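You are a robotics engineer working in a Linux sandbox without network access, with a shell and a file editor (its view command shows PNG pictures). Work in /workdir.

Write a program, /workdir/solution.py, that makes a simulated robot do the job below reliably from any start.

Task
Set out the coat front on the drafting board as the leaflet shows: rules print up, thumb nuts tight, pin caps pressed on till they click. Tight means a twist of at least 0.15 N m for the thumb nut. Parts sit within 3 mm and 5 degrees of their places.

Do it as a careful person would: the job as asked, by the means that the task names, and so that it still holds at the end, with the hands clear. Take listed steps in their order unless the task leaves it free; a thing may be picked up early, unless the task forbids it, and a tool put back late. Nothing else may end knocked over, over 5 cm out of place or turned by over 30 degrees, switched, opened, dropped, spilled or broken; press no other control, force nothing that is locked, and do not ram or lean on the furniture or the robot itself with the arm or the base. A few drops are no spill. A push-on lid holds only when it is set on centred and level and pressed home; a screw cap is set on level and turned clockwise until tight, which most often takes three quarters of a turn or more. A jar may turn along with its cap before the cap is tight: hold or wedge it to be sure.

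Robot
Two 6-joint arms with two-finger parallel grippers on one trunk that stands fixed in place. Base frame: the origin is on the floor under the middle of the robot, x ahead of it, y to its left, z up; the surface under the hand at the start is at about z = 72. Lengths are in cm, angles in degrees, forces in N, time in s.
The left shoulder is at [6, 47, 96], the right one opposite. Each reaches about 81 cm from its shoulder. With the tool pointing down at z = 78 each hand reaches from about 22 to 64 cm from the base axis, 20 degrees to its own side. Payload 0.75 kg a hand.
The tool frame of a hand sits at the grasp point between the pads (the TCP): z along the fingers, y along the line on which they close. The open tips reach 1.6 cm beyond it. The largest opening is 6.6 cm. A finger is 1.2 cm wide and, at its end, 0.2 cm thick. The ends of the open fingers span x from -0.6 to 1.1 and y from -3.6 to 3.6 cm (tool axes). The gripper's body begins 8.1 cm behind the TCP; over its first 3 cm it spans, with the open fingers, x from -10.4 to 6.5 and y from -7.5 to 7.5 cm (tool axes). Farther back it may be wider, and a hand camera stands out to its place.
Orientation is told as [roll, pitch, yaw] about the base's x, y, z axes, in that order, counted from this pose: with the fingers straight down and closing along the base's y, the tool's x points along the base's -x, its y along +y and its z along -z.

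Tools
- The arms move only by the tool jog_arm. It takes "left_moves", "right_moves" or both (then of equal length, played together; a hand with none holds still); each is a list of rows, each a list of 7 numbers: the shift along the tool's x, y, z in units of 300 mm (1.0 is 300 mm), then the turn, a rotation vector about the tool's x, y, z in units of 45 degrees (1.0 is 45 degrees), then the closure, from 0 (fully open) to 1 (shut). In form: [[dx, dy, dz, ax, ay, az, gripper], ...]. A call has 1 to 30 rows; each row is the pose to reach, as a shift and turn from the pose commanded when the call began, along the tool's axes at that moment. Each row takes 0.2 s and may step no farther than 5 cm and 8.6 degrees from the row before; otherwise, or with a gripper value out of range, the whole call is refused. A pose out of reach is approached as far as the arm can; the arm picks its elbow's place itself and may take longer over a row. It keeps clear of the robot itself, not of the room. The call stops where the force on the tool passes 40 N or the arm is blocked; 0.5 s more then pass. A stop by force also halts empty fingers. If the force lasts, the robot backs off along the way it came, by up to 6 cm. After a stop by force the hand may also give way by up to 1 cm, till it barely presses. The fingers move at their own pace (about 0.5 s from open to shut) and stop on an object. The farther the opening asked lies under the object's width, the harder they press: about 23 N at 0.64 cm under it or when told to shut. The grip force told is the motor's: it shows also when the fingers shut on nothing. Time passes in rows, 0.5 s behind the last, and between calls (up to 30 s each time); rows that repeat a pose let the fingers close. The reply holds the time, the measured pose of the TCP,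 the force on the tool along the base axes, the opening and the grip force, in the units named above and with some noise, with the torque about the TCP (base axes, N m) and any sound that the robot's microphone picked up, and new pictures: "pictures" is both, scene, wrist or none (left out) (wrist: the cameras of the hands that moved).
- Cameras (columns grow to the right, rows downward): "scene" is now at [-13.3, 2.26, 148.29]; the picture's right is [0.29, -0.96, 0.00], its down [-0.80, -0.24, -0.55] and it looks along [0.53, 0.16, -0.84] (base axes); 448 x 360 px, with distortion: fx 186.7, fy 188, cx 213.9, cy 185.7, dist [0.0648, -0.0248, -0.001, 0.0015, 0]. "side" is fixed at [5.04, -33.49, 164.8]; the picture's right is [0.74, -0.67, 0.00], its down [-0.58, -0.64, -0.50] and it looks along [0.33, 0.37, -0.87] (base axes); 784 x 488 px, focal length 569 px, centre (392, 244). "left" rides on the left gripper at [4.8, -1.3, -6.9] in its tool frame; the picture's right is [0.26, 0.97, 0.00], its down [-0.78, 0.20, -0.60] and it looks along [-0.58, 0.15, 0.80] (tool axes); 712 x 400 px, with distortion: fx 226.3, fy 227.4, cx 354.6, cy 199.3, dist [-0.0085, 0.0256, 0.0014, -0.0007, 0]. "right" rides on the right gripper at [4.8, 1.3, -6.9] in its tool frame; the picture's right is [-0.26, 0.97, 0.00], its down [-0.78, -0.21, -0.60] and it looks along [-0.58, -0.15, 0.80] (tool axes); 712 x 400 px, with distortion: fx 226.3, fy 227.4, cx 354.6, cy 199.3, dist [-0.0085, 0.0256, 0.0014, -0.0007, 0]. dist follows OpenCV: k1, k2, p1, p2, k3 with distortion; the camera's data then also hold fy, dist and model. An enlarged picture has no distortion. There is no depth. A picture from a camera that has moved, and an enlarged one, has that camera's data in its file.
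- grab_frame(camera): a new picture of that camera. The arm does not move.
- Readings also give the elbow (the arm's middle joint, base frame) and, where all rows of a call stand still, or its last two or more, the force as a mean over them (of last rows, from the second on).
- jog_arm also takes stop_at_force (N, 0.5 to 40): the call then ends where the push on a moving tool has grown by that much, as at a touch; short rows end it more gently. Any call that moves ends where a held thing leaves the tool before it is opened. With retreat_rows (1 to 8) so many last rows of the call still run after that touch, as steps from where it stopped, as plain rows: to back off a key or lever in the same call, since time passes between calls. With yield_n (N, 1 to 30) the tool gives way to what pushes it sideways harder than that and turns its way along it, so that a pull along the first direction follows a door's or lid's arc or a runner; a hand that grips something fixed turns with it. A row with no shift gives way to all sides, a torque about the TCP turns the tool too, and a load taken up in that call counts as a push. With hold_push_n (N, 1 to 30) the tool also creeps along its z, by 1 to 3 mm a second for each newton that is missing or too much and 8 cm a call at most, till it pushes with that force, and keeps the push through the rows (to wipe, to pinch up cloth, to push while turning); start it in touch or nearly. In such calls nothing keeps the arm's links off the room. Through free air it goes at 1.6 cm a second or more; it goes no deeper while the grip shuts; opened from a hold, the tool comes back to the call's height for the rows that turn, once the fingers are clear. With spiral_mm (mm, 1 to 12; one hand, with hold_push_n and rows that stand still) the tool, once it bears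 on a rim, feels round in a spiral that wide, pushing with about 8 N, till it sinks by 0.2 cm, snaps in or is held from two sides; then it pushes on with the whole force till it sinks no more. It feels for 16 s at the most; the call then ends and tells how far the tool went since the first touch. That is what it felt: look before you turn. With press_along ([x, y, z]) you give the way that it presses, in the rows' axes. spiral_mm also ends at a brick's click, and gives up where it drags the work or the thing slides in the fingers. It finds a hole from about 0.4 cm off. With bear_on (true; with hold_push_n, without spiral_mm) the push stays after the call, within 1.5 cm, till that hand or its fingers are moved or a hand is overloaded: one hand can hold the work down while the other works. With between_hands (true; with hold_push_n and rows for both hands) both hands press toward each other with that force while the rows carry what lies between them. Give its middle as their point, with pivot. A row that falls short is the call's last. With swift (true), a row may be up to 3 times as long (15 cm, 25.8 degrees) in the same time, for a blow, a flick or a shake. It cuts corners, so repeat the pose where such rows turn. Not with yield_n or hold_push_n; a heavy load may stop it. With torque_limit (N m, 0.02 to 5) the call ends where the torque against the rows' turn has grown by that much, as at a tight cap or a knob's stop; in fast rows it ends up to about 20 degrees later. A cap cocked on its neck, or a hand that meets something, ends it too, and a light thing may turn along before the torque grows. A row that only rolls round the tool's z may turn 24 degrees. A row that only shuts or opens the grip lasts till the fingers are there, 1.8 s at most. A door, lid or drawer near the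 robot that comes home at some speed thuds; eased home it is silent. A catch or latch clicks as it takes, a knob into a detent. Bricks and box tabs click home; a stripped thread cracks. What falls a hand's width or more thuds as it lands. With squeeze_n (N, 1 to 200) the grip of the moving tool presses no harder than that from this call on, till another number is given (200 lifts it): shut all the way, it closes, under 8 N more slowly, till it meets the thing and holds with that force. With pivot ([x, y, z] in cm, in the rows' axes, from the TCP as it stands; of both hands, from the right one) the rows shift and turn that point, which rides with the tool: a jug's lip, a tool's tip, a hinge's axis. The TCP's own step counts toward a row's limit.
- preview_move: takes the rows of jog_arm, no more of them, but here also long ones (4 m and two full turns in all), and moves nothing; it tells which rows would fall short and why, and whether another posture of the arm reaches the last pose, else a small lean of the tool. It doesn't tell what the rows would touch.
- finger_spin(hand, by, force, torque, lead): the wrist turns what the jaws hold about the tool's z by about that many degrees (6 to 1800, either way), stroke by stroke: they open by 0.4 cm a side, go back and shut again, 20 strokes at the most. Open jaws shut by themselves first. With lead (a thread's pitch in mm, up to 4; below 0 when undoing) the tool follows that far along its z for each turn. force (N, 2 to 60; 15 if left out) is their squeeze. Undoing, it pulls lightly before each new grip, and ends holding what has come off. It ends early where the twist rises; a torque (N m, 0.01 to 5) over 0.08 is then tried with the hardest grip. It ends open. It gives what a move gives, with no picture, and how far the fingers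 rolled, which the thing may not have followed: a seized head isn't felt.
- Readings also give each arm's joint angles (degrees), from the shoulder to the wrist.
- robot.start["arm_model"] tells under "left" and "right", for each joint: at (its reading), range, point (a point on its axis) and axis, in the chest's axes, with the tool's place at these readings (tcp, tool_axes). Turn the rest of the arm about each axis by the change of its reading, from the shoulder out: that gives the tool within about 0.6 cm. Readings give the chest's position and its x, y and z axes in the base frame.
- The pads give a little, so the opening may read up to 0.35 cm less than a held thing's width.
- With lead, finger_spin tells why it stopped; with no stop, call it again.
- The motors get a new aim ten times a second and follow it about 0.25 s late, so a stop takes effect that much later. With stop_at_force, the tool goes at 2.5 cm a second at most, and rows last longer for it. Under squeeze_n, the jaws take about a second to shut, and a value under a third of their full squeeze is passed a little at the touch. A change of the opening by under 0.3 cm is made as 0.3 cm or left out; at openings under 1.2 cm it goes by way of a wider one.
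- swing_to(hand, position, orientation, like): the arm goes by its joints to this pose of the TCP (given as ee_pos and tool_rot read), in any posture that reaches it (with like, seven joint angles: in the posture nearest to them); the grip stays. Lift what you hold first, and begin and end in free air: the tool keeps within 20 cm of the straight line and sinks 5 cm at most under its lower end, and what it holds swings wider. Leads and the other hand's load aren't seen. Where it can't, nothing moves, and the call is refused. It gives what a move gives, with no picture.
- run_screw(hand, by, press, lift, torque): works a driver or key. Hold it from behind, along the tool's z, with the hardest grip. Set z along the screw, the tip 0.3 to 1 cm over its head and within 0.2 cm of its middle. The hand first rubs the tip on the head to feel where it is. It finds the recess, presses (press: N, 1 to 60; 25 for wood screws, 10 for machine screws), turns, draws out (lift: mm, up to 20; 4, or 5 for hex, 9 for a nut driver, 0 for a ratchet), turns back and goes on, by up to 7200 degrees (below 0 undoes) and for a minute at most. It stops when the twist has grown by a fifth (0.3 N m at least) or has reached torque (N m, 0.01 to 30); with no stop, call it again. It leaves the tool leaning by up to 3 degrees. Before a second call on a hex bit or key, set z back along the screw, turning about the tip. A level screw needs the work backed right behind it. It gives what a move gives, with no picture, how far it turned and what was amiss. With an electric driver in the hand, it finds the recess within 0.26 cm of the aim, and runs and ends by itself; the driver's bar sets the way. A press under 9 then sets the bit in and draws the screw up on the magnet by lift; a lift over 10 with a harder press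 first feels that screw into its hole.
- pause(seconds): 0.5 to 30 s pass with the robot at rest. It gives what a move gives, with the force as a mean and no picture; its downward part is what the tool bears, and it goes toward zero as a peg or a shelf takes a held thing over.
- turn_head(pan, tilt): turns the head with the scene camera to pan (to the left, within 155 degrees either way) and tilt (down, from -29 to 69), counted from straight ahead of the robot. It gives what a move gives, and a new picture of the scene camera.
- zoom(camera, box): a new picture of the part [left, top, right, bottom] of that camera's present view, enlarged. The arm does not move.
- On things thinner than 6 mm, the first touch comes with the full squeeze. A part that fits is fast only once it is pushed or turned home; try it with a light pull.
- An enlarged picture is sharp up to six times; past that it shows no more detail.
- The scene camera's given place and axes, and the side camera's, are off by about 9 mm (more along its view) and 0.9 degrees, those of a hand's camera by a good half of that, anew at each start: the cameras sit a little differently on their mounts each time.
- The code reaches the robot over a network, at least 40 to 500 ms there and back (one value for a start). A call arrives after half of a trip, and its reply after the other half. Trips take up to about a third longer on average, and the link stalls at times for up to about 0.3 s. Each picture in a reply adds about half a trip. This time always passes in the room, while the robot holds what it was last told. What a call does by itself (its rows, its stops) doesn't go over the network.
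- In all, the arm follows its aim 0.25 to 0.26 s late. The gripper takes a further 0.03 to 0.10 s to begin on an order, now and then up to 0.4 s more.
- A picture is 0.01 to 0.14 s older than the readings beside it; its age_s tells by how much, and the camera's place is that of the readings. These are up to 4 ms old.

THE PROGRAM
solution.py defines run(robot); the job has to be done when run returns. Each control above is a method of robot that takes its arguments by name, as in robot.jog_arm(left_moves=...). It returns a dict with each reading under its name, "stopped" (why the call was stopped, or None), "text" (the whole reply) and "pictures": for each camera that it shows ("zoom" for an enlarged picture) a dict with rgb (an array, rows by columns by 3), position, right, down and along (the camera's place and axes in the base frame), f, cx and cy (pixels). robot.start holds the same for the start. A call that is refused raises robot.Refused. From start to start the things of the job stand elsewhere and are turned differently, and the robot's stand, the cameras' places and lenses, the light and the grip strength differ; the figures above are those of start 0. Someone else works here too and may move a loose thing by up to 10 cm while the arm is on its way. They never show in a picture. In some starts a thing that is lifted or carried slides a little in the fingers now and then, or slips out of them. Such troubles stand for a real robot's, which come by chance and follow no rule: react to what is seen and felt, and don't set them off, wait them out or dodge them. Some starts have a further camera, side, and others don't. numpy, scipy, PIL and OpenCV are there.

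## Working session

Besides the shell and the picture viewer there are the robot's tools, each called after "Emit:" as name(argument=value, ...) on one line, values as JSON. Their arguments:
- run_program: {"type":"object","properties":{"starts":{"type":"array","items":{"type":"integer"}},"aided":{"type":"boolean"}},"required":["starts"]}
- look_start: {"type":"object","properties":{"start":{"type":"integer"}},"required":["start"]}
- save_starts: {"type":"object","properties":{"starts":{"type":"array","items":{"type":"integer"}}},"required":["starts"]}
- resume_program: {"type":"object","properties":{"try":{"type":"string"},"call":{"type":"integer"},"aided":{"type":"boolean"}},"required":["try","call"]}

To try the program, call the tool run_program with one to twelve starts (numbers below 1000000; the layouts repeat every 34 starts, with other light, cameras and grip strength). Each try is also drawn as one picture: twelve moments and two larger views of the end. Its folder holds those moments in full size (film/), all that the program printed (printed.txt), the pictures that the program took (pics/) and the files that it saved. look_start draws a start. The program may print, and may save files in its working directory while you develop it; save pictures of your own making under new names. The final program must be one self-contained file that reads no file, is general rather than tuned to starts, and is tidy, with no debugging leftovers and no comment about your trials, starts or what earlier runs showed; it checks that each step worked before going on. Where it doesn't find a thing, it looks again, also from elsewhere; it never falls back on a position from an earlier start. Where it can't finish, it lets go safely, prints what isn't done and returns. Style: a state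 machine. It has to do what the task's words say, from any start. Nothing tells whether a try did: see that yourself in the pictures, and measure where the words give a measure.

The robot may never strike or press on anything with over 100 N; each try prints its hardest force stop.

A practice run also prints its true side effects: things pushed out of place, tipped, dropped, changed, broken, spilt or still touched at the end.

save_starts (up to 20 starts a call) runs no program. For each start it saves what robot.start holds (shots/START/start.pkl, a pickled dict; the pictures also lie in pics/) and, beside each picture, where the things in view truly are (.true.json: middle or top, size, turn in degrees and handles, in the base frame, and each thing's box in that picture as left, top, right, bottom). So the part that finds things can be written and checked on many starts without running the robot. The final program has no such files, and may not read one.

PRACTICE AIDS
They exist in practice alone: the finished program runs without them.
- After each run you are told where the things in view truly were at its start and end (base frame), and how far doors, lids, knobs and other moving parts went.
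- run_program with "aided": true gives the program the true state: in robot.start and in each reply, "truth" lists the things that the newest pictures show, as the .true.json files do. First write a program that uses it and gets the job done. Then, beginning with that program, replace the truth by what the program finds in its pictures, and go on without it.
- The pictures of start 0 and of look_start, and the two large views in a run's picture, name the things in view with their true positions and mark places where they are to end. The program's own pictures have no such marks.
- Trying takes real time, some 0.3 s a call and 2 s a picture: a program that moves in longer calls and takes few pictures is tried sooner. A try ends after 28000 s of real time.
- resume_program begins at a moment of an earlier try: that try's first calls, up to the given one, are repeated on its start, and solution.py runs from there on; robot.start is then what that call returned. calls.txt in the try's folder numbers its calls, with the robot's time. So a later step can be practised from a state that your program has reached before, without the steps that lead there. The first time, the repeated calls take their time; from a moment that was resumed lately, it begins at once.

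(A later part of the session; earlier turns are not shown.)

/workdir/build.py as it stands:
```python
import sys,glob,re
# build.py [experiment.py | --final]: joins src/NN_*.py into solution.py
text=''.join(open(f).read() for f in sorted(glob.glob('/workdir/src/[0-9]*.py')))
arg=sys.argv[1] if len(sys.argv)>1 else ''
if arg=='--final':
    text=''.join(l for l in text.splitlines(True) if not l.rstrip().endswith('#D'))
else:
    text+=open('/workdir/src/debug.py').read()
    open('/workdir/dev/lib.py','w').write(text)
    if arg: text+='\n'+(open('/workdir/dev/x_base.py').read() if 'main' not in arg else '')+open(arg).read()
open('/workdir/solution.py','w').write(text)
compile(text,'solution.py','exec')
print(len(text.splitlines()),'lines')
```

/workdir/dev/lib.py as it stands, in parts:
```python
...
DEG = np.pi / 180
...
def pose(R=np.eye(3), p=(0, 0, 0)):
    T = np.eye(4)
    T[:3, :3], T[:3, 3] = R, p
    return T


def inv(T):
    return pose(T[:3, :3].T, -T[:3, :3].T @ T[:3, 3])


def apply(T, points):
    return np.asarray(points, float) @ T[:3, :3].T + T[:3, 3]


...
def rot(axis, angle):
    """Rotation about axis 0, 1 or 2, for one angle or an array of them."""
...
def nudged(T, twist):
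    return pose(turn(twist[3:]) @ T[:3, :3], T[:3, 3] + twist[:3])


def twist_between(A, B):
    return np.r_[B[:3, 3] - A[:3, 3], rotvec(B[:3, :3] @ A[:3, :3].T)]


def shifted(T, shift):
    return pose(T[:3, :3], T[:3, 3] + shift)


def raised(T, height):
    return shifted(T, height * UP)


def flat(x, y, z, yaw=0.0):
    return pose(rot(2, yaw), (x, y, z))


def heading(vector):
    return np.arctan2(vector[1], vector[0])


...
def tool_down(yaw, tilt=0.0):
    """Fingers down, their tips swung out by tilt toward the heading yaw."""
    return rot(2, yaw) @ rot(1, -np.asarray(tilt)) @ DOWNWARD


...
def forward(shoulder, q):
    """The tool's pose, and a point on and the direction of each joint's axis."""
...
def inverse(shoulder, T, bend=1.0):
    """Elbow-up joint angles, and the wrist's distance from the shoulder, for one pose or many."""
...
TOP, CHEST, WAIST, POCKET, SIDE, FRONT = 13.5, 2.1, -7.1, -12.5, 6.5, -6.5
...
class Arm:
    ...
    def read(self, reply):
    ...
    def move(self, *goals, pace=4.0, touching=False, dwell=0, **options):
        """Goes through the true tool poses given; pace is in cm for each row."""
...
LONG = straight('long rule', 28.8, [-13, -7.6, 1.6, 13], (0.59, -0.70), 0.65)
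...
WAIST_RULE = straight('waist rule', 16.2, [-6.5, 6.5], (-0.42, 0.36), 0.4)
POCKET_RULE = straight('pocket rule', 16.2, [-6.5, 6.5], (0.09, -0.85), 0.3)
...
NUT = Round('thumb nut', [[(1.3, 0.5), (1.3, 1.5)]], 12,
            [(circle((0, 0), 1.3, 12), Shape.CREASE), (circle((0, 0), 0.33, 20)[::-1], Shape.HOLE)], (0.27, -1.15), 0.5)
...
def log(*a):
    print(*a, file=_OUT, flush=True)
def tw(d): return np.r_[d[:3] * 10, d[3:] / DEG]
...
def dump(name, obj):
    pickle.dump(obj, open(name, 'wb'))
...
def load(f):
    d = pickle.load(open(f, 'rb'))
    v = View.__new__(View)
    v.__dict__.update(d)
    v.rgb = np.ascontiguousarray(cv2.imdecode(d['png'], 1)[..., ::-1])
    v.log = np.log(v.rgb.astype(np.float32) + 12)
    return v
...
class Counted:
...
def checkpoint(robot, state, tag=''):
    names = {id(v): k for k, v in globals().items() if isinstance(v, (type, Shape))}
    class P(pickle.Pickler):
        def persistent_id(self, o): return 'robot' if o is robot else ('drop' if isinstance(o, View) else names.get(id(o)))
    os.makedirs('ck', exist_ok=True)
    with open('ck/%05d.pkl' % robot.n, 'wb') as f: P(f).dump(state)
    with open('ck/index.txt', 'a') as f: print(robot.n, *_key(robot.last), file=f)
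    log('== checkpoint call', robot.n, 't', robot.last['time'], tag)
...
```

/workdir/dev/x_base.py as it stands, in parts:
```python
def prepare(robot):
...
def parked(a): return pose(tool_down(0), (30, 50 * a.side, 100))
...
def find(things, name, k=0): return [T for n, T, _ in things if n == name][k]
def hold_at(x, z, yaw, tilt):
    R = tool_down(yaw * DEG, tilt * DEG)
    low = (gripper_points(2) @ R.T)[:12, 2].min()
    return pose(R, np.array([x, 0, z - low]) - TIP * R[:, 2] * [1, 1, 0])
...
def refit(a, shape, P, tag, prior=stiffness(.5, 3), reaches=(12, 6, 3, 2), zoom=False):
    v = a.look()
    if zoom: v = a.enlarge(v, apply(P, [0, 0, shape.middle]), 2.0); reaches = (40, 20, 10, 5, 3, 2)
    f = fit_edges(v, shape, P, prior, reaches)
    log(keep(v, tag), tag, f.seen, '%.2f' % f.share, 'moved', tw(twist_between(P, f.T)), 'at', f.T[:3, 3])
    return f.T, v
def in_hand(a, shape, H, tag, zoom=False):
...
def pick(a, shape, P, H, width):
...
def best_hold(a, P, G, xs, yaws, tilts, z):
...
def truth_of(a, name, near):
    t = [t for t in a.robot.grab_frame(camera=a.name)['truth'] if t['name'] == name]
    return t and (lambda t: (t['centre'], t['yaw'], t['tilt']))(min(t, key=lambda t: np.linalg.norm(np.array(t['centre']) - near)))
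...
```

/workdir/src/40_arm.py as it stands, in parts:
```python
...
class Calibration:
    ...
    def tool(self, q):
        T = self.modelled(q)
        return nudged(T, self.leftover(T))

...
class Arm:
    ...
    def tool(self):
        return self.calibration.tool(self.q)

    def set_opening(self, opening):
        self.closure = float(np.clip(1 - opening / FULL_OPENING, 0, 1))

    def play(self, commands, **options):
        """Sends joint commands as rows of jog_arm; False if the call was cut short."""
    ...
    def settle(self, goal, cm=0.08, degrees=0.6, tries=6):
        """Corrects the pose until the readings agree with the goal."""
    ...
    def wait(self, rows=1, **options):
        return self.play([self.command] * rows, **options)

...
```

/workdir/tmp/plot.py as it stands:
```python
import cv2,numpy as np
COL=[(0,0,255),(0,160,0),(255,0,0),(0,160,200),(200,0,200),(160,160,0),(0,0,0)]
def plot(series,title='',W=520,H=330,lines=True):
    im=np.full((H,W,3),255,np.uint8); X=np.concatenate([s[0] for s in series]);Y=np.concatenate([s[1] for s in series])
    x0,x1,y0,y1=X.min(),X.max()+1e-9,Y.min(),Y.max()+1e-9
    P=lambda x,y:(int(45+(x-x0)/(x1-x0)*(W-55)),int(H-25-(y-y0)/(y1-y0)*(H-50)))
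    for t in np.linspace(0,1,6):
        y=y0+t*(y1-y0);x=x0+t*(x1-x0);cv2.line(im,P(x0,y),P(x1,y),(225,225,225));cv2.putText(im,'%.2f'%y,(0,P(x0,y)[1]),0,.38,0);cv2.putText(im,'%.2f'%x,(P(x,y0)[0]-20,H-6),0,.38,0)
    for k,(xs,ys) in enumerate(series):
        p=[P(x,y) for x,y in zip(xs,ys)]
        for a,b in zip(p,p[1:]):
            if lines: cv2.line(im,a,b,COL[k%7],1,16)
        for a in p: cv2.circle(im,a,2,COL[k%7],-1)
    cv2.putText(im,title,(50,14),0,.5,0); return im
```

View /workdir/tmp/m1.png

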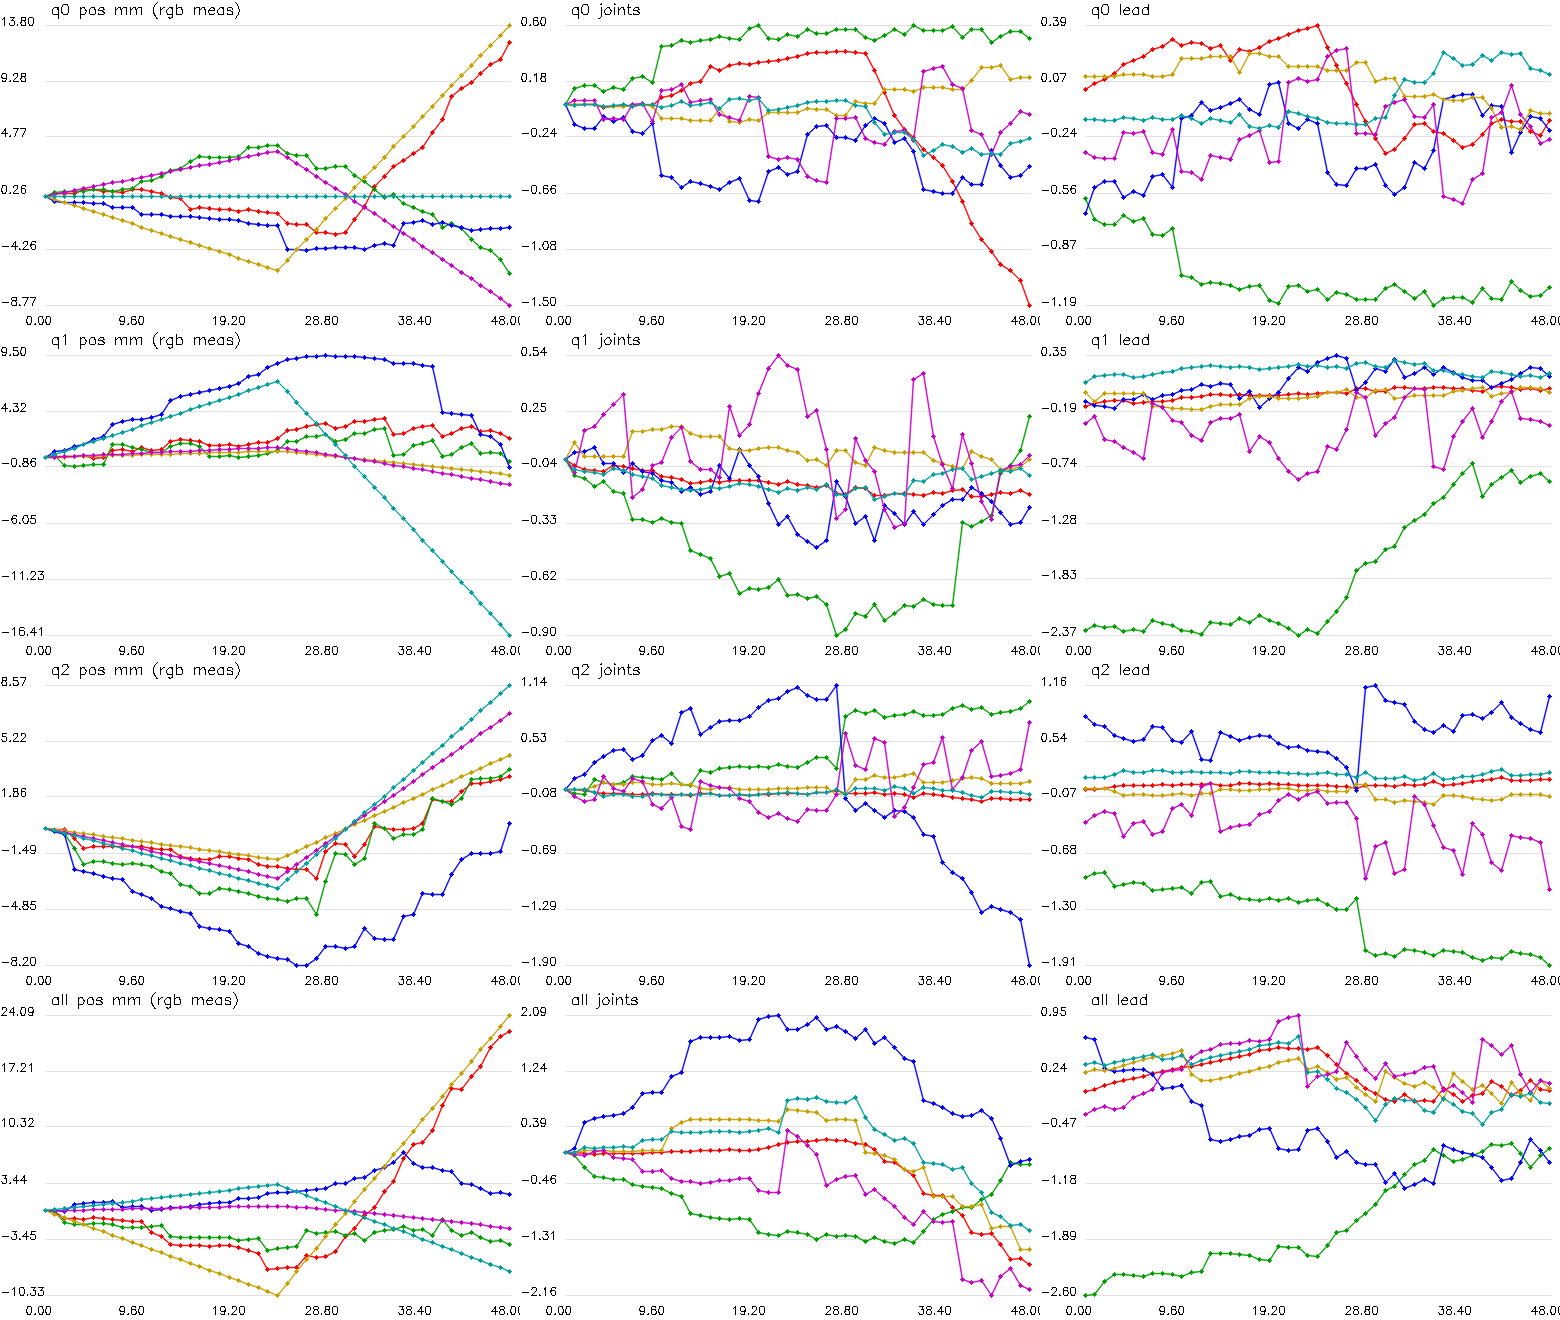

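```bash
cd /workdir; python3 - <<'E'
import re,os,sys
os.environ['OFFLINE']='1'; sys.path[:0]=['dev','tmp']
from lib import *
t=open('runs/020_start0/text.txt').read().split('\n#')
sh=np.array([6,-47,96.])
for b in t[2:52]:
    g=lambda k: np.array(eval(re.search('right_'+k+r': (\[.*?\])',b).group(1)))
    q=g('joint angles')[[0,1,3,4,5,6]]; T,p,ax=forward(sh,q*DEG)
    F,M=g('contact_force'),g('ft_torque')
    tau=np.einsum('ij,ij->i',ax,np.cross((T[:3,3]-p)/100,F)+M)
    print(b.split()[0],g('ee_pos'),g('tool_rot'),q,tau)
E
```

```text
48 [34.99 -0.02 83.74] [-2.4 -0.3 52.1] [59.2 48.  57.4 -2.5 74.6  7.7] [-0.23  1.08  3.64  0.04  2.8   0.04]
49 [35.01  0.01 83.7 ] [-2.4 -0.3 52.1] [59.2 48.1 57.3 -2.5 74.7  7.7] [-0.31  0.94  2.96 -0.02  2.31 -0.  ]
50 [35.01  0.02 83.69] [-2.4 -0.3 52.1] [59.2 48.1 57.2 -2.5 74.7  7.7] [0.1  0.73 2.57 0.16 2.06 0.02]
51 [35.01  0.02 83.69] [-2.4 -0.3 52.1] [59.2 48.1 57.2 -2.5 74.7  7.7] [-0.54  1.21  3.06 -0.05  2.3   0.04]
52 [35.04  0.02 83.69] [-2.4 -0.4 52.1] [59.2 48.1 57.2 -2.5 74.6  7.7] [-0.06 -0.45  0.82  0.05  1.06 -0.03]
53 [35.04  0.03 83.68] [-2.4 -0.4 52.1] [59.2 48.1 57.2 -2.5 74.6  7.7] [ 0.14 -0.93  0.38  0.07  0.85 -0.03]
54 [35.03  0.03 83.68] [-2.4 -0.4 52.1] [59.2 48.2 57.2 -2.5 74.6  7.7] [-0.25  0.74  1.4  -0.04  1.02 -0.03]
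55 [35.03  0.02 83.65] [-2.4 -0.3 52.1] [59.2 48.2 57.2 -2.5 74.6  7.7] [-0.23  1.78  4.4  -0.    3.18 -0.08]
56 [35.02  0.03 83.65] [-2.4 -0.3 52.1] [59.2 48.2 57.2 -2.5 74.6  7.7] [-0.55  1.09  3.65 -0.12  2.85 -0.06]
57 [35.04  0.04 83.65] [-2.4 -0.4 52.1] [59.2 48.2 57.1 -2.6 74.6  7.7] [-0.55  1.33  3.8   0.01  2.85  0.09]
58 [35.04  0.1  83.59] [-2.5 -0.3 52.2] [59.2 48.4 56.9 -2.6 74.8  7.7] [-0.27  2.02  4.7   0.09  3.33  0.09]
59 [35.03  0.11 83.59] [-2.5 -0.3 52.2] [59.2 48.5 56.8 -2.6 74.8  7.7] [-0.49  2.13  4.58 -0.01  3.16  0.05]
60 [35.01  0.14 83.59] [-2.5 -0.3 52.2] [59.3 48.5 56.8 -2.6 74.8  7.7] [-0.49 -0.24  0.87 -0.07  0.98  0.07]
61 [34.98  0.19 83.58] [-2.5 -0.4 52.3] [59.3 48.5 56.8 -2.6 74.7  7.7] [-0.78  0.77  2.41 -0.16  1.83  0.04]
62 [34.97  0.2  83.58] [-2.5 -0.4 52.3] [59.3 48.5 56.8 -2.6 74.7  7.7] [-0.27  0.1   2.19  0.02  1.93  0.03]
63 [34.88  0.26 83.58] [-2.5 -0.4 52.4] [59.5 48.5 56.8 -2.6 74.7  7.7] [-0.51 -0.42 -0.3  -0.12 -0.02 -0.01]
64 [34.9   0.3  83.57] [-2.4 -0.5 52.4] [59.5 48.5 56.8 -2.6 74.6  7.7] [-0.45 -1.28 -1.11 -0.13 -0.35  0.  ]
65 [34.89  0.29 83.56] [-2.5 -0.5 52.4] [59.5 48.5 56.8 -2.6 74.6  7.7] [ 0.12 -1.42 -0.98  0.07 -0.19 -0.01]
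66 [34.88  0.29 83.55] [-2.5 -0.5 52.4] [59.5 48.5 56.8 -2.6 74.6  7.7] [-0.15  0.38  1.2  -0.02  0.87 -0.02]
67 [34.88  0.29 83.55] [-2.5 -0.4 52.4] [59.5 48.5 56.8 -2.6 74.6  7.7] [-0.37 -0.85 -0.07 -0.09  0.38  0.02]
68 [34.87  0.3  83.54] [-2.5 -0.4 52.4] [59.5 48.5 56.8 -2.6 74.6  7.7] [-0.6   0.12  2.38 -0.11  2.07 -0.02]
69 [34.88  0.37 83.52] [-2.4 -0.7 52.5] [59.5 48.5 56.8 -2.5 74.4  7.7] [-0.5  -0.47 -0.32 -0.24 -0.01  0.05]
70 [34.87  0.37 83.51] [-2.4 -0.7 52.5] [59.5 48.5 56.8 -2.5 74.4  7.7] [-0.42 -0.52 -0.45 -0.22 -0.1   0.06]
71 [34.86  0.39 83.5 ] [-2.4 -0.7 52.5] [59.5 48.5 56.8 -2.5 74.3  7.7] [-0.43 -1.35 -1.07 -0.2  -0.28  0.05]
72 [34.85  0.39 83.5 ] [-2.4 -0.7 52.5] [59.6 48.5 56.8 -2.5 74.3  7.7] [ 0.   -0.59 -0.43 -0.03 -0.04  0.03]
73 [34.77  0.32 83.31] [-2.4 -0.5 52.5] [59.6 48.5 57.2 -2.5 74.1  7.7] [-0.57 -1.53 -2.87 -0.26 -1.86  0.08]
74 [34.76  0.31 83.31] [-2.4 -0.5 52.5] [59.6 48.5 57.2 -2.5 74.1  7.7] [ 0.24 -1.41 -2.81  0.01 -1.86  0.05]
75 [34.76  0.31 83.3 ] [-2.4 -0.5 52.5] [59.6 48.5 57.2 -2.5 74.1  7.7] [-0.22  0.59  0.31 -0.07 -0.05  0.13]
76 [34.7   0.2  83.32] [-2.5 -0.1 52.5] [59.6 48.5 57.2 -2.6 74.5  7.7] [-0.32  1.49  2.67  0.    1.71  0.01]
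77 [34.7   0.2  83.32] [-2.5 -0.1 52.5] [59.6 48.5 57.2 -2.6 74.5  7.7] [-0.18  1.28  2.32  0.01  1.52  0.02]
78 [34.68  0.22 83.33] [-2.4 -0.1 52.5] [59.6 48.5 57.2 -2.5 74.5  7.7] [0.27 0.71 1.77 0.06 1.3  0.05]
79 [34.7   0.22 83.33] [-2.4 -0.2 52.5] [59.6 48.5 57.2 -2.5 74.5  7.7] [0.18 0.32 1.21 0.08 1.05 0.07]
80 [34.8   0.15 83.33] [-2.4 -0.2 52.5] [59.4 48.5 57.2 -2.5 74.5  7.5] [0.61 1.93 4.13 0.24 2.85 0.1 ]
81 [34.91  0.1  83.31] [-2.3 -0.2 52.4] [59.3 48.5 57.1 -2.4 74.5  7.5] [ 0.49  1.74  3.76  0.11  2.61 -0.07]
82 [35.07  0.03 83.34] [-2.3 -0.2 52.2] [59.1 48.5 57.1 -2.4 74.5  7.5] [ 0.06  0.41  1.34 -0.02  1.11  0.06]
83 [35.15 -0.03 83.36] [-2.3 -0.2 52.1] [59.  48.5 57.1 -2.4 74.5  7.5] [0.16 0.93 1.76 0.1  1.24 0.14]
84 [35.23 -0.01 83.34] [-2.3 -0.3 52.1] [58.9 48.5 57.1 -2.4 74.4  7.4] [ 0.26 -0.37 -0.61  0.06 -0.31  0.09]
85 [35.28 -0.08 83.52] [-2.3 -0.1 52.1] [58.9 48.5 56.8 -2.4 74.9  7.4] [-0.07  1.81  4.26  0.11  3.04  0.  ]
86 [35.33 -0.11 83.53] [-2.3 -0.1 52. ] [58.8 48.5 56.7 -2.4 74.9  7.4] [-0.12  1.01  2.72  0.1   2.06 -0.02]
87 [35.38 -0.14 83.54] [-2.3 -0.1 51.9] [58.8 48.6 56.7 -2.4 74.9  7.4] [0.37 0.82 2.82 0.23 2.22 0.03]
88 [35.5  -0.17 83.51] [-2.3 -0.2 51.8] [58.6 48.6 56.7 -2.4 74.9  7.4] [ 0.22 -0.07  0.5   0.17  0.55  0.07]
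89 [35.61 -0.27 83.53] [-2.3 -0.2 51.7] [58.5 48.6 56.7 -2.4 74.9  7.4] [ 0.03 -0.45  0.7   0.12  0.92  0.13]
90 [35.79 -0.24 83.5 ] [-2.2 -0.5 51.5] [58.3 48.6 56.8 -2.3 74.5  7.4] [ 0.43 -1.73 -2.65  0.03 -1.58 -0.02]
91 [35.86 -0.28 83.49] [-2.1 -0.5 51.4] [58.2 48.6 56.8 -2.3 74.4  7.4] [ 0.26 -0.51 -1.23  0.02 -0.94  0.02]
92 [35.91 -0.37 83.46] [-2.1 -0.5 51.3] [58.1 48.6 56.8 -2.3 74.4  7.4] [ 0.7  -1.22 -1.7   0.15 -1.03  0.04]
93 [35.98 -0.43 83.47] [-2.1 -0.4 51.2] [58.  48.6 56.8 -2.3 74.5  7.4] [ 0.55  0.17  1.18  0.24  0.95 -0.03]
94 [36.05 -0.46 83.48] [-2.2 -0.4 51.1] [57.9 48.6 56.8 -2.3 74.5  7.4] [ 0.41 -0.33  0.3   0.18  0.4  -0.01]
95 [36.09 -0.53 83.48] [-2.2 -0.3 51. ] [57.9 48.6 56.8 -2.3 74.6  7.4] [0.41 0.13 0.66 0.27 0.47 0.05]
96 [36.23 -0.64 83.49] [-2.2 -0.3 50.8] [57.7 48.6 56.8 -2.3 74.6  7.4] [0.13 0.98 1.89 0.2  1.25 0.12]
97 [36.36 -0.5  84.27] [-2.2 -1.1 50.8] [57.7 47.7 56.8 -2.3 74.7  7.4] [-0.05  1.56 -1.34  0.05 -2.07  0.13]
```

```bash
cd /workdir; cat > dev/x6.py <<'E'
def run(robot):
    robot = Counted(robot)
    S = prepare(robot); a = S['R']; a.read(robot.pause(seconds=.5))
    a.move(pose(tool_down(50 * DEG), (38, -2, 84)))
    D = {}
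    def rec(name, rows, **o):
        r = robot.jog_arm(right_moves=[list(np.r_[x, np.zeros(7 - len(x))]) for x in rows], **o) if rows else robot.pause(seconds=.5)
        a.read(r)
        D.setdefault(name, []).append(np.r_[a.told[:3, 3], a.q / DEG, a.force, r['right_ft_torque']])
    e = .03 / 30
    for k in range(14): rec('zero', [[0]])
    for k in range(14): rec('pause', None)
    for k in range(14): rec('alt', [[0, (-1) ** k * e / 30]])
    for k in range(20): rec('y1', [[0, e]])
    for k in range(20): rec('y3', [[0, e]] * 3)
    for k in range(20): rec('y10', [[0, e * (i + 1) / 10] for i in range(10)])
    for k in range(20): rec('x1', [[e]])
    for k in range(20): rec('z1', [[0, 0, e]])
    for k in range(20): rec('y1stop', [[0, e]], stop_at_force=40)
    dump('d.pkl', D)
E
python3 build.py dev/x6.py; cat > tmp/s2.py <<'E'
import os,sys,glob
os.environ['OFFLINE']='1'; sys.path[:0]=['dev','tmp']
from lib import *
from plot import plot
D=pickle.load(open(sorted(glob.glob('runs/*/d.pkl'))[-1],'rb'))
ims=[]
for k,r in D.items():
    r=np.array(r); n=np.arange(len(r)); d=r-r[0]
    ims.append(np.hstack([plot([(n,d[:,i]*10) for i in range(3)],k+' mm',400,170),plot([(n,d[:,3+i]) for i in range(6)],'q',400,170),plot([(n,r[:,9+i]) for i in range(3)],'F',400,170)]))
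cv2.imwrite('tmp/m1.png',np.vstack(ims))
E
```

```text
1130 lines
```

Emit:
resume_program(try="015_start0", call=45)

```text
start 0: the program ran to its end; ended at 357 s after 164 calls; force stops 0; side effects: none; picture: runs/021_start0/film.png
truly, at the start (base frame, cm): drafting board middle [42.4, 11.6, 74.2], turned 85.0 degrees; long drafting rule middle [44.5, 51.7, 73.8], turned -2.0 degrees; long drafting rule middle [44.2, 46.5, 73.8], turned -2.0 degrees; top line rule middle [43.8, 36.1, 73.8], turned -2.0 degrees; chest line rule middle [51.0, -16.0, 73.8], turned 0.0 degrees; waist line rule middle [51.0, -11.0, 73.8], turned 0.0 degrees; pocket line rule middle [51.0, -21.0, 73.8], turned 0.0 degrees; lapel rule middle [44.0, 41.3, 73.8], turned -2.0 degrees; armhole template middle [51.6, -28.1, 73.8], turned 0.0 degrees; button peg middle [30.1, -31.7, 74.3], turned 168.0 degrees; button peg middle [27.5, -17.6, 73.5], turned 36.0 degrees; thumb nut middle [39.5, -11.5, 73.5], turned 90.0 degrees; thumb nut middle [39.5, -17.5, 73.5], turned 90.0 degrees; thumb nut middle [39.5, -23.5, 73.5], turned 90.0 degrees; thumb nut middle [40.9, -28.7, 73.5], turned -175.0 degrees; pin cap middle [34.8, -10.9, 73.6], turned 90.0 degrees
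truly, at the end (base frame, cm): drafting board middle [42.4, 11.6, 74.2], turned 85.0 degrees; long drafting rule middle [44.5, 51.7, 73.8], turned -2.0 degrees; long drafting rule middle [44.2, 46.5, 73.8], turned -2.0 degrees; top line rule middle [43.8, 36.1, 73.8], turned -2.0 degrees; chest line rule middle [51.0, -16.0, 73.8], turned 0.0 degrees; waist line rule middle [51.0, -11.0, 73.8], turned 0.0 degrees; pocket line rule middle [51.0, -21.0, 73.8], turned 0.0 degrees; lapel rule middle [44.0, 41.3, 73.8], turned -2.0 degrees; armhole template middle [51.6, -28.1, 73.8], turned 0.0 degrees; button peg middle [30.1, -31.7, 74.3], turned 168.0 degrees; button peg middle [27.5, -17.6, 73.5], turned 36.0 degrees; thumb nut middle [39.5, -11.5, 73.5], turned 90.0 degrees; thumb nut middle [39.5, -17.5, 73.5], turned 90.0 degrees; thumb nut middle [39.5, -23.5, 73.5], turned 90.0 degrees; thumb nut middle [40.9, -28.7, 73.5], turned -175.0 degrees; pin cap middle [34.8, -10.9, 73.6], turned 90.0 degrees
```

```bash
cd /workdir; python3 tmp/s2.py
```

```text
(no output)
```

View /workdir/tmp/m1.png

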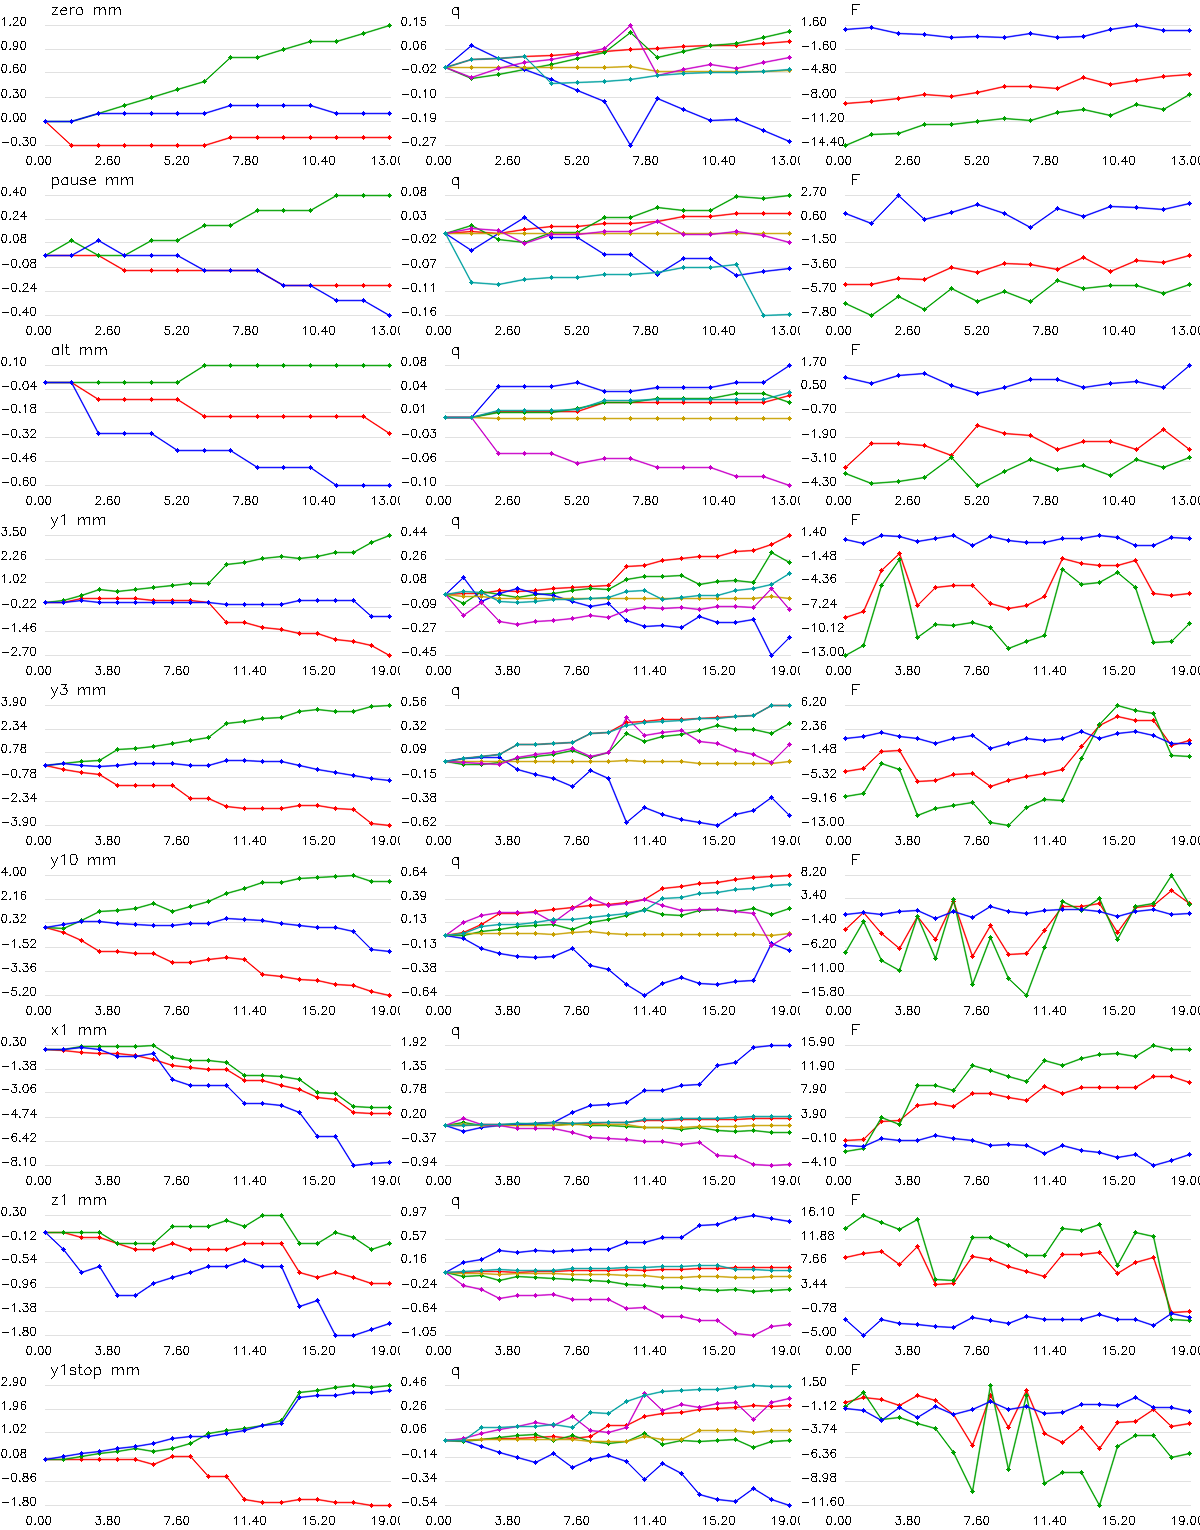

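```bash
cd /workdir; cat > dev/x7.py <<'E'
def run(robot):
    robot = Counted(robot)
    S = prepare(robot); a = S['R']; a.read(robot.pause(seconds=.5))
    D = {}
    rnd = np.random.default_rng(1)
    def err(G): return twist_between(a.tool, G)
    def wrist_step(G):
        e = err(G); T, p, ax = forward(a.shoulder, a.q)
        J = np.vstack([np.cross(ax, T[:3, 3] + T[:3, 2] * 1.5 - p).T[:2], ax[:, 2]])[:, 3:]
        tip = e[:3] + np.cross(e[3:], T[:3, 2] * 1.5)
        return np.r_[0, 0, 0, np.linalg.solve(J, np.r_[tip[:2], e[5]])]
    def E(G):
        e = err(G); e[:3] += np.cross(e[3:], G[:3, 2] * 1.5); c = rot(2, -a.q[0]); return tw(np.r_[c @ e[:3], c @ e[3:]])
    for n in range(8):
        az, r = rnd.uniform(40, 75) * DEG, rnd.uniform(38, 62)
        G = pose(tool_down(az + rnd.uniform(-.3, .3), max(0, r - 52) * 2.2 * DEG), a.shoulder + [r * np.cos(az), r * np.sin(az), -12])
        G[0, 3] = np.clip(G[0, 3], 30, 50)
        for scheme in 'ABCD':
            a.move(raised(shifted(G, rnd.normal(size=3) * [3, 3, 0]), 4), raised(G, 3), G)
            rec = [E(G)]; sense = np.zeros(6)
            for k in range(5):
                if scheme == 'A': a.move(G, pace=1.0)
                if scheme == 'B':
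                    dq = wrist_step(G); s = np.sign(dq) * (np.abs(dq) > .06 * DEG)
                    a.play([a.command + dq + np.where(s != 0, s - sense, 0) * np.array([0, 0, 0, .12, .08, .2]) * DEG]); sense = np.where(s != 0, s, sense)
                if scheme == 'C':
                    e = err(G); e[2] = 0; e[3:5] = 0
                    a.play([inverse(a.shoulder, nudged(forward(a.shoulder, a.command)[0], e))[0]])
                if scheme == 'D':
                    a.play([a.command + wrist_step(G) * np.array([0, 0, 0, 1.2, .8, 1.2])])
                rec.append(E(G))
            for k in range(4):
                c = inverse(a.shoulder, raised(forward(a.shoulder, a.command)[0], -.25))[0]
                if scheme == 'A': a.move(pose(G[:3, :3], np.r_[G[:2, 3], a.tool[2, 3] - .2]), pace=1.0)
                elif scheme == 'C': a.play([c])
                else: a.play([c + wrist_step(G) * np.array([0, 0, 0, 1.2, .8, 1.2])])
                rec.append(E(G))
            D.setdefault(scheme, []).append(rec)
    dump('d.pkl', D)
E
python3 build.py dev/x7.py; cat > tmp/s3.py <<'E'
import glob,pickle,numpy as np
np.set_printoptions(precision=2,suppress=True,linewidth=200)
D=pickle.load(open(sorted(glob.glob('runs/*/d.pkl'))[-1],'rb'))
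for k,r in D.items():
    r=np.array(r); print(k)
    for n,i in (('rad',0),('tan',1),('yaw',5)): print(' ',n,np.sqrt((r[...,i]**2).mean(0)))
    print('  tilt',np.sqrt((r[...,3:5]**2).sum(-1).mean(0))); print('  z',r[...,2].mean(0),r[...,2].std(0)); print('  dz sd',np.diff(r[...,2]).std(0))
E
```

```text
1149 lines
```

Emit:
resume_program(try="015_start0", call=45)

```text
start 0: the program ran to its end; ended at 485 s after 321 calls; force stops 0; side effects: none; picture: runs/022_start0/film.png
truly, at the start (base frame, cm): drafting board middle [42.4, 11.6, 74.2], turned 85.0 degrees; long drafting rule middle [44.5, 51.7, 73.8], turned -2.0 degrees; long drafting rule middle [44.2, 46.5, 73.8], turned -2.0 degrees; top line rule middle [43.8, 36.1, 73.8], turned -2.0 degrees; chest line rule middle [51.0, -16.0, 73.8], turned 0.0 degrees; waist line rule middle [51.0, -11.0, 73.8], turned 0.0 degrees; pocket line rule middle [51.0, -21.0, 73.8], turned 0.0 degrees; lapel rule middle [44.0, 41.3, 73.8], turned -2.0 degrees; armhole template middle [51.6, -28.1, 73.8], turned 0.0 degrees; button peg middle [30.1, -31.7, 74.3], turned 168.0 degrees; button peg middle [27.5, -17.6, 73.5], turned 36.0 degrees; thumb nut middle [39.5, -11.5, 73.5], turned 90.0 degrees; thumb nut middle [39.5, -17.5, 73.5], turned 90.0 degrees; thumb nut middle [39.5, -23.5, 73.5], turned 90.0 degrees; thumb nut middle [40.9, -28.7, 73.5], turned -175.0 degrees; pin cap middle [34.8, -10.9, 73.6], turned 90.0 degrees
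truly, at the end (base frame, cm): drafting board middle [42.4, 11.6, 74.2], turned 85.0 degrees; long drafting rule middle [44.5, 51.7, 73.8], turned -2.0 degrees; long drafting rule middle [44.2, 46.5, 73.8], turned -2.0 degrees; top line rule middle [43.8, 36.1, 73.8], turned -2.0 degrees; chest line rule middle [51.0, -16.0, 73.8], turned 0.0 degrees; waist line rule middle [51.0, -11.0, 73.8], turned 0.0 degrees; pocket line rule middle [51.0, -21.0, 73.8], turned 0.0 degrees; lapel rule middle [44.0, 41.3, 73.8], turned -2.0 degrees; armhole template middle [51.6, -28.1, 73.8], turned 0.0 degrees; button peg middle [30.1, -31.7, 74.3], turned 168.0 degrees; button peg middle [27.5, -17.6, 73.5], turned 36.0 degrees; thumb nut middle [39.5, -11.5, 73.5], turned 90.0 degrees; thumb nut middle [39.5, -17.5, 73.5], turned 90.0 degrees; thumb nut middle [39.5, -23.5, 73.5], turned 90.0 degrees; thumb nut middle [40.9, -28.7, 73.5], turned -175.0 degrees; pin cap middle [34.8, -10.9, 73.6], turned 90.0 degrees
```

```bash
cd /workdir; python3 tmp/s3.py
```

```text
A
  rad [1.   1.19 0.97 0.6  0.73 0.81 0.89 0.66 0.58 0.72]
  tan [1.28 0.94 0.9  0.73 0.36 0.39 0.55 0.63 0.72 0.48]
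  yaw [0.21 0.16 0.17 0.1  0.13 0.17 0.24 0.15 0.15 0.19]
  tilt [0.32 0.26 0.24 0.17 0.21 0.26 0.19 0.22 0.26 0.21]
  z [ 1.12  1.55  0.16  0.07  0.17 -0.44  1.52  3.81  5.91  8.03] [1.14 1.34 0.73 0.79 0.77 0.63 1.39 1.59 1.7  1.56]
  dz sd [1.4  1.75 0.81 0.36 0.99 1.25 1.37 0.52 0.47]
B
  rad [1.38 1.46 0.98 1.15 0.82 1.02 1.01 1.16 0.98 0.86]
  tan [0.94 0.44 0.47 0.6  0.78 0.64 0.3  0.43 0.24 0.47]
  yaw [0.26 0.22 0.07 0.15 0.23 0.19 0.23 0.22 0.13 0.15]
  tilt [0.28 0.46 0.47 0.4  0.42 0.43 0.49 0.48 0.33 0.37]
  z [-1.12  1.34  2.05  2.51  2.83  3.24  4.17  5.56  7.58 10.22] [0.81 1.95 1.37 0.99 1.04 1.1  1.34 1.34 0.91 0.67]
  dz sd [1.68 0.72 0.58 0.35 0.53 1.42 1.13 0.78 0.63]
C
  rad [1.   1.25 1.37 1.16 1.23 1.02 1.09 1.53 2.16 2.49]
  tan [1.35 1.02 1.09 0.84 0.74 0.67 0.7  0.74 0.8  0.77]
  yaw [0.12 0.12 0.09 0.13 0.23 0.17 0.19 0.19 0.17 0.21]
  tilt [0.22 0.29 0.47 0.54 0.6  0.6  0.53 0.38 0.3  0.31]
  z [-0.31  2.    3.35  4.05  4.14  4.39  5.47  6.68  8.43 10.93] [0.77 0.87 1.13 1.32 1.15 0.82 0.89 1.08 1.06 0.93]
  dz sd [0.82 0.78 1.11 0.31 0.52 0.68 0.69 0.9  1.02]
D
  rad [1.1  1.2  0.98 1.12 1.07 1.17 0.96 1.11 1.14 1.28]
  tan [1.   0.59 0.83 0.52 0.56 0.37 0.58 0.73 0.39 0.46]
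  yaw [0.15 0.12 0.14 0.14 0.13 0.1  0.14 0.12 0.21 0.18]
  tilt [0.19 0.31 0.57 0.53 0.41 0.55 0.47 0.55 0.55 0.59]
  z [-0.32  1.4   2.01  2.91  3.23  3.68  4.99  6.9   9.18 10.75] [1.09 1.2  1.1  1.18 0.9  1.08 1.28 1.22 1.62 0.56]
  dz sd [1.11 0.8  0.55 0.42 0.56 0.6  1.11 1.23 1.53]
```

```bash
cd /workdir; cat >> dev/x_base.py <<'E'
def lower(a, shape, G, H, entry, caught, zoom=False):
    keys = shape.holes if isinstance(shape, Plate) else np.zeros((1, 3))
    def miss(z): return apply(a.tool @ inv(H), keys) - apply(raised(G, z), keys)
    a.move(raised(G, entry + 2.5) @ H, raised(G, entry + .4) @ H, dwell=1, pictures='wrist')
    H = in_hand(a, shape, H, 'over', zoom)
    if zoom:
        P = a.tool @ inv(H); G = flat(*G[:3, 3], heading(P[:2, 0]))
    for k in range(10):
        m = miss(entry + .25)
        if np.linalg.norm(m[:, :2], axis=1).max() < .05 + .005 * k and np.abs(m[:, 2].mean()) < .15: break
        a.move(raised(G, entry + .25) @ H, pace=1.)
    log('hover', k, m * 10)
    for z in np.r_[np.arange(entry, -.2, -.25), -.3]:
        a.move(raised(G, z) @ H, pace=1., touching=True); m = miss(z)
        log('  z %.2f' % z, m.mean(0) * 10, 'worst %.2f' % (np.linalg.norm(m[:, :2], axis=1).max() * 10), a.force, a.reply.get('heard'))
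        if m[:, 2].mean() > .6: break
    return G, H
def put_rule2(a, shape, G, H, entry):
    G, H = lower(a, shape, G, H, entry, 0)
    a.wait(pictures='wrist'); in_hand(a, shape, H, 'down')
    a.set_opening(3.2); a.wait(3); a.move(raised(a.tool, 8), pace=2, pictures='wrist')
    a.board.covers.append((shape, G))
    refit(a, shape, G, 'placed', np.diag(np.r_[.05, .05, .3, 1 * DEG, 1 * DEG, .2 * DEG] ** -2.))
E
cat > dev/x8.py <<'E'
def run(robot):
    robot = Counted(robot)
    S = prepare(robot); L, R, board, things = S['L'], S['R'], S['board'], S['things']
    for a, sh, n, k, G, top in ((L, LONG, 'long drafting rule', 1, flat(.5, FRONT, 0), 2.3), (L, LONG, 'long drafting rule', 0, flat(.5, SIDE, 0), 2.3),
                           (R, POCKET_RULE, 'pocket line rule', 0, flat(POCKET, 0, .5, -np.pi / 2), 1.3), (R, WAIST_RULE, 'waist line rule', 0, flat(WAIST, 0, .5, -np.pi / 2), 1.8)):
        if sh is POCKET_RULE: L.move(parked(L)); R.read(robot.pause(seconds=.5))
        P = find(things, n, k) @ flat(0, 0, -.3); G = board.T @ G
        H = pick(a, sh, P, best_hold(a, P, G, range(-4, 5), (0, 180), range(-30, 35, 5), -.15), 2.0)
        put_rule2(a, sh, G, H, top); log(truth_of(a, n, G[:3, 3]))
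    checkpoint(robot, S, 'rules')
    P = flat(*find(things, 'thumb nut', 0)[:2, 3], 72.8, 40 * DEG)
    H = pick(a, NUT, P, hold_at(0, .6, 0, 0), 2.6)
    G = flat(*apply(board.T, [POCKET, SIDE, 1.0]), 150 * DEG)
    G, H = lower(a, NUT, G, H, .8, 0, True)
    log(truth_of(a, 'thumb nut', G[:3, 3]))
    checkpoint(robot, S, 'nut on')
    z = (a.tool @ inv(H))[2, 3] - G[2, 3]
    for stroke in range(14):
        for k in range(1, 7):
            ok = a.move(G @ flat(0, 0, z - (.3 if stroke == 0 else 0), -30 * DEG * k) @ H, touching=True)
            log('turn', stroke, 30 * k, tw(twist_between(G @ flat(0, 0, 0, -30 * DEG * k), a.tool @ inv(H))), a.force, a.reply['right_ft_torque'], a.opening, 'lead5 %.2f' % ((a.command - a.q)[5] / DEG), a.reply['stopped'], a.reply.get('heard'))
        z = (a.tool @ inv(H))[2, 3] - G[2, 3]
        a.move(G @ flat(0, 0, z, -178 * DEG) @ H, touching=True)
        a.set_opening(3.8); a.wait(3); log('open', a.tool[:3, 3], truth_of(a, 'thumb nut', G[:3, 3]))
        a.move(G @ flat(0, 0, z, -90 * DEG) @ H, G @ flat(0, 0, z) @ H); a.settle(G @ flat(0, 0, z) @ H, .12, 1, 3)
        a.set_opening(0); a.wait(3)
    a.set_opening(3.8); a.wait(3)
    a.move(raised(a.tool, 6), pictures='wrist'); refit(a, NUT, G, 'nut', zoom=True)
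    checkpoint(robot, S, 'nut')
E
python3 build.py dev/x8.py
```

```text
1162 lines
```

Emit:
resume_program(try="015_start0", call=45, aided=true)

```text
start 0: the program ran to its end; ended at 673 s after 323 calls; force stops 0; side effects: none; picture: runs/023_start0/film.png
truly, at the start (base frame, cm): drafting board middle [42.4, 11.6, 74.2], turned 85.0 degrees; long drafting rule middle [44.5, 51.7, 73.8], turned -2.0 degrees; long drafting rule middle [44.2, 46.5, 73.8], turned -2.0 degrees; top line rule middle [43.8, 36.1, 73.8], turned -2.0 degrees; chest line rule middle [51.0, -16.0, 73.8], turned 0.0 degrees; waist line rule middle [51.0, -11.0, 73.8], turned 0.0 degrees; pocket line rule middle [51.0, -21.0, 73.8], turned 0.0 degrees; lapel rule middle [44.0, 41.3, 73.8], turned -2.0 degrees; armhole template middle [51.6, -28.1, 73.8], turned 0.0 degrees; button peg middle [30.1, -31.7, 74.3], turned 168.0 degrees; button peg middle [27.5, -17.6, 73.5], turned 36.0 degrees; thumb nut middle [39.5, -11.5, 73.5], turned 90.0 degrees; thumb nut middle [39.5, -17.5, 73.5], turned 90.0 degrees; thumb nut middle [39.5, -23.5, 73.5], turned 90.0 degrees; thumb nut middle [40.9, -28.7, 73.5], turned -175.0 degrees; pin cap middle [34.8, -10.9, 73.6], turned 90.0 degrees
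truly, at the end (base frame, cm): drafting board middle [42.4, 11.6, 74.2], turned 85.0 degrees; long drafting rule middle [36.0, 12.6, 74.2], turned 85.0 degrees; long drafting rule middle [50.7, 11.2, 74.2], turned 85.0 degrees; top line rule middle [43.8, 36.1, 73.8], turned -2.0 degrees; chest line rule middle [51.1, -15.3, 73.8], turned 0.0 degrees; waist line rule middle [50.5, -11.1, 73.8], turned 1.0 degrees; pocket line rule middle [41.3, -0.8, 74.7], turned -5.0 degrees; lapel rule middle [44.0, 41.3, 73.8], turned -2.0 degrees; armhole template middle [51.8, -27.4, 73.8], turned 1.0 degrees; button peg middle [30.7, -28.9, 73.6], turned 172.0 degrees; button peg middle [27.5, -17.6, 73.5], turned 36.0 degrees; thumb nut middle [39.6, -11.0, 73.5], turned 88.0 degrees; thumb nut middle [39.6, -16.9, 73.5], turned 91.0 degrees; thumb nut middle [39.7, -22.9, 73.5], turned 91.0 degrees; thumb nut middle [41.2, -28.1, 73.5], turned -175.0 degrees; pin cap middle [34.9, -10.4, 73.6], turned 91.0 degrees
```

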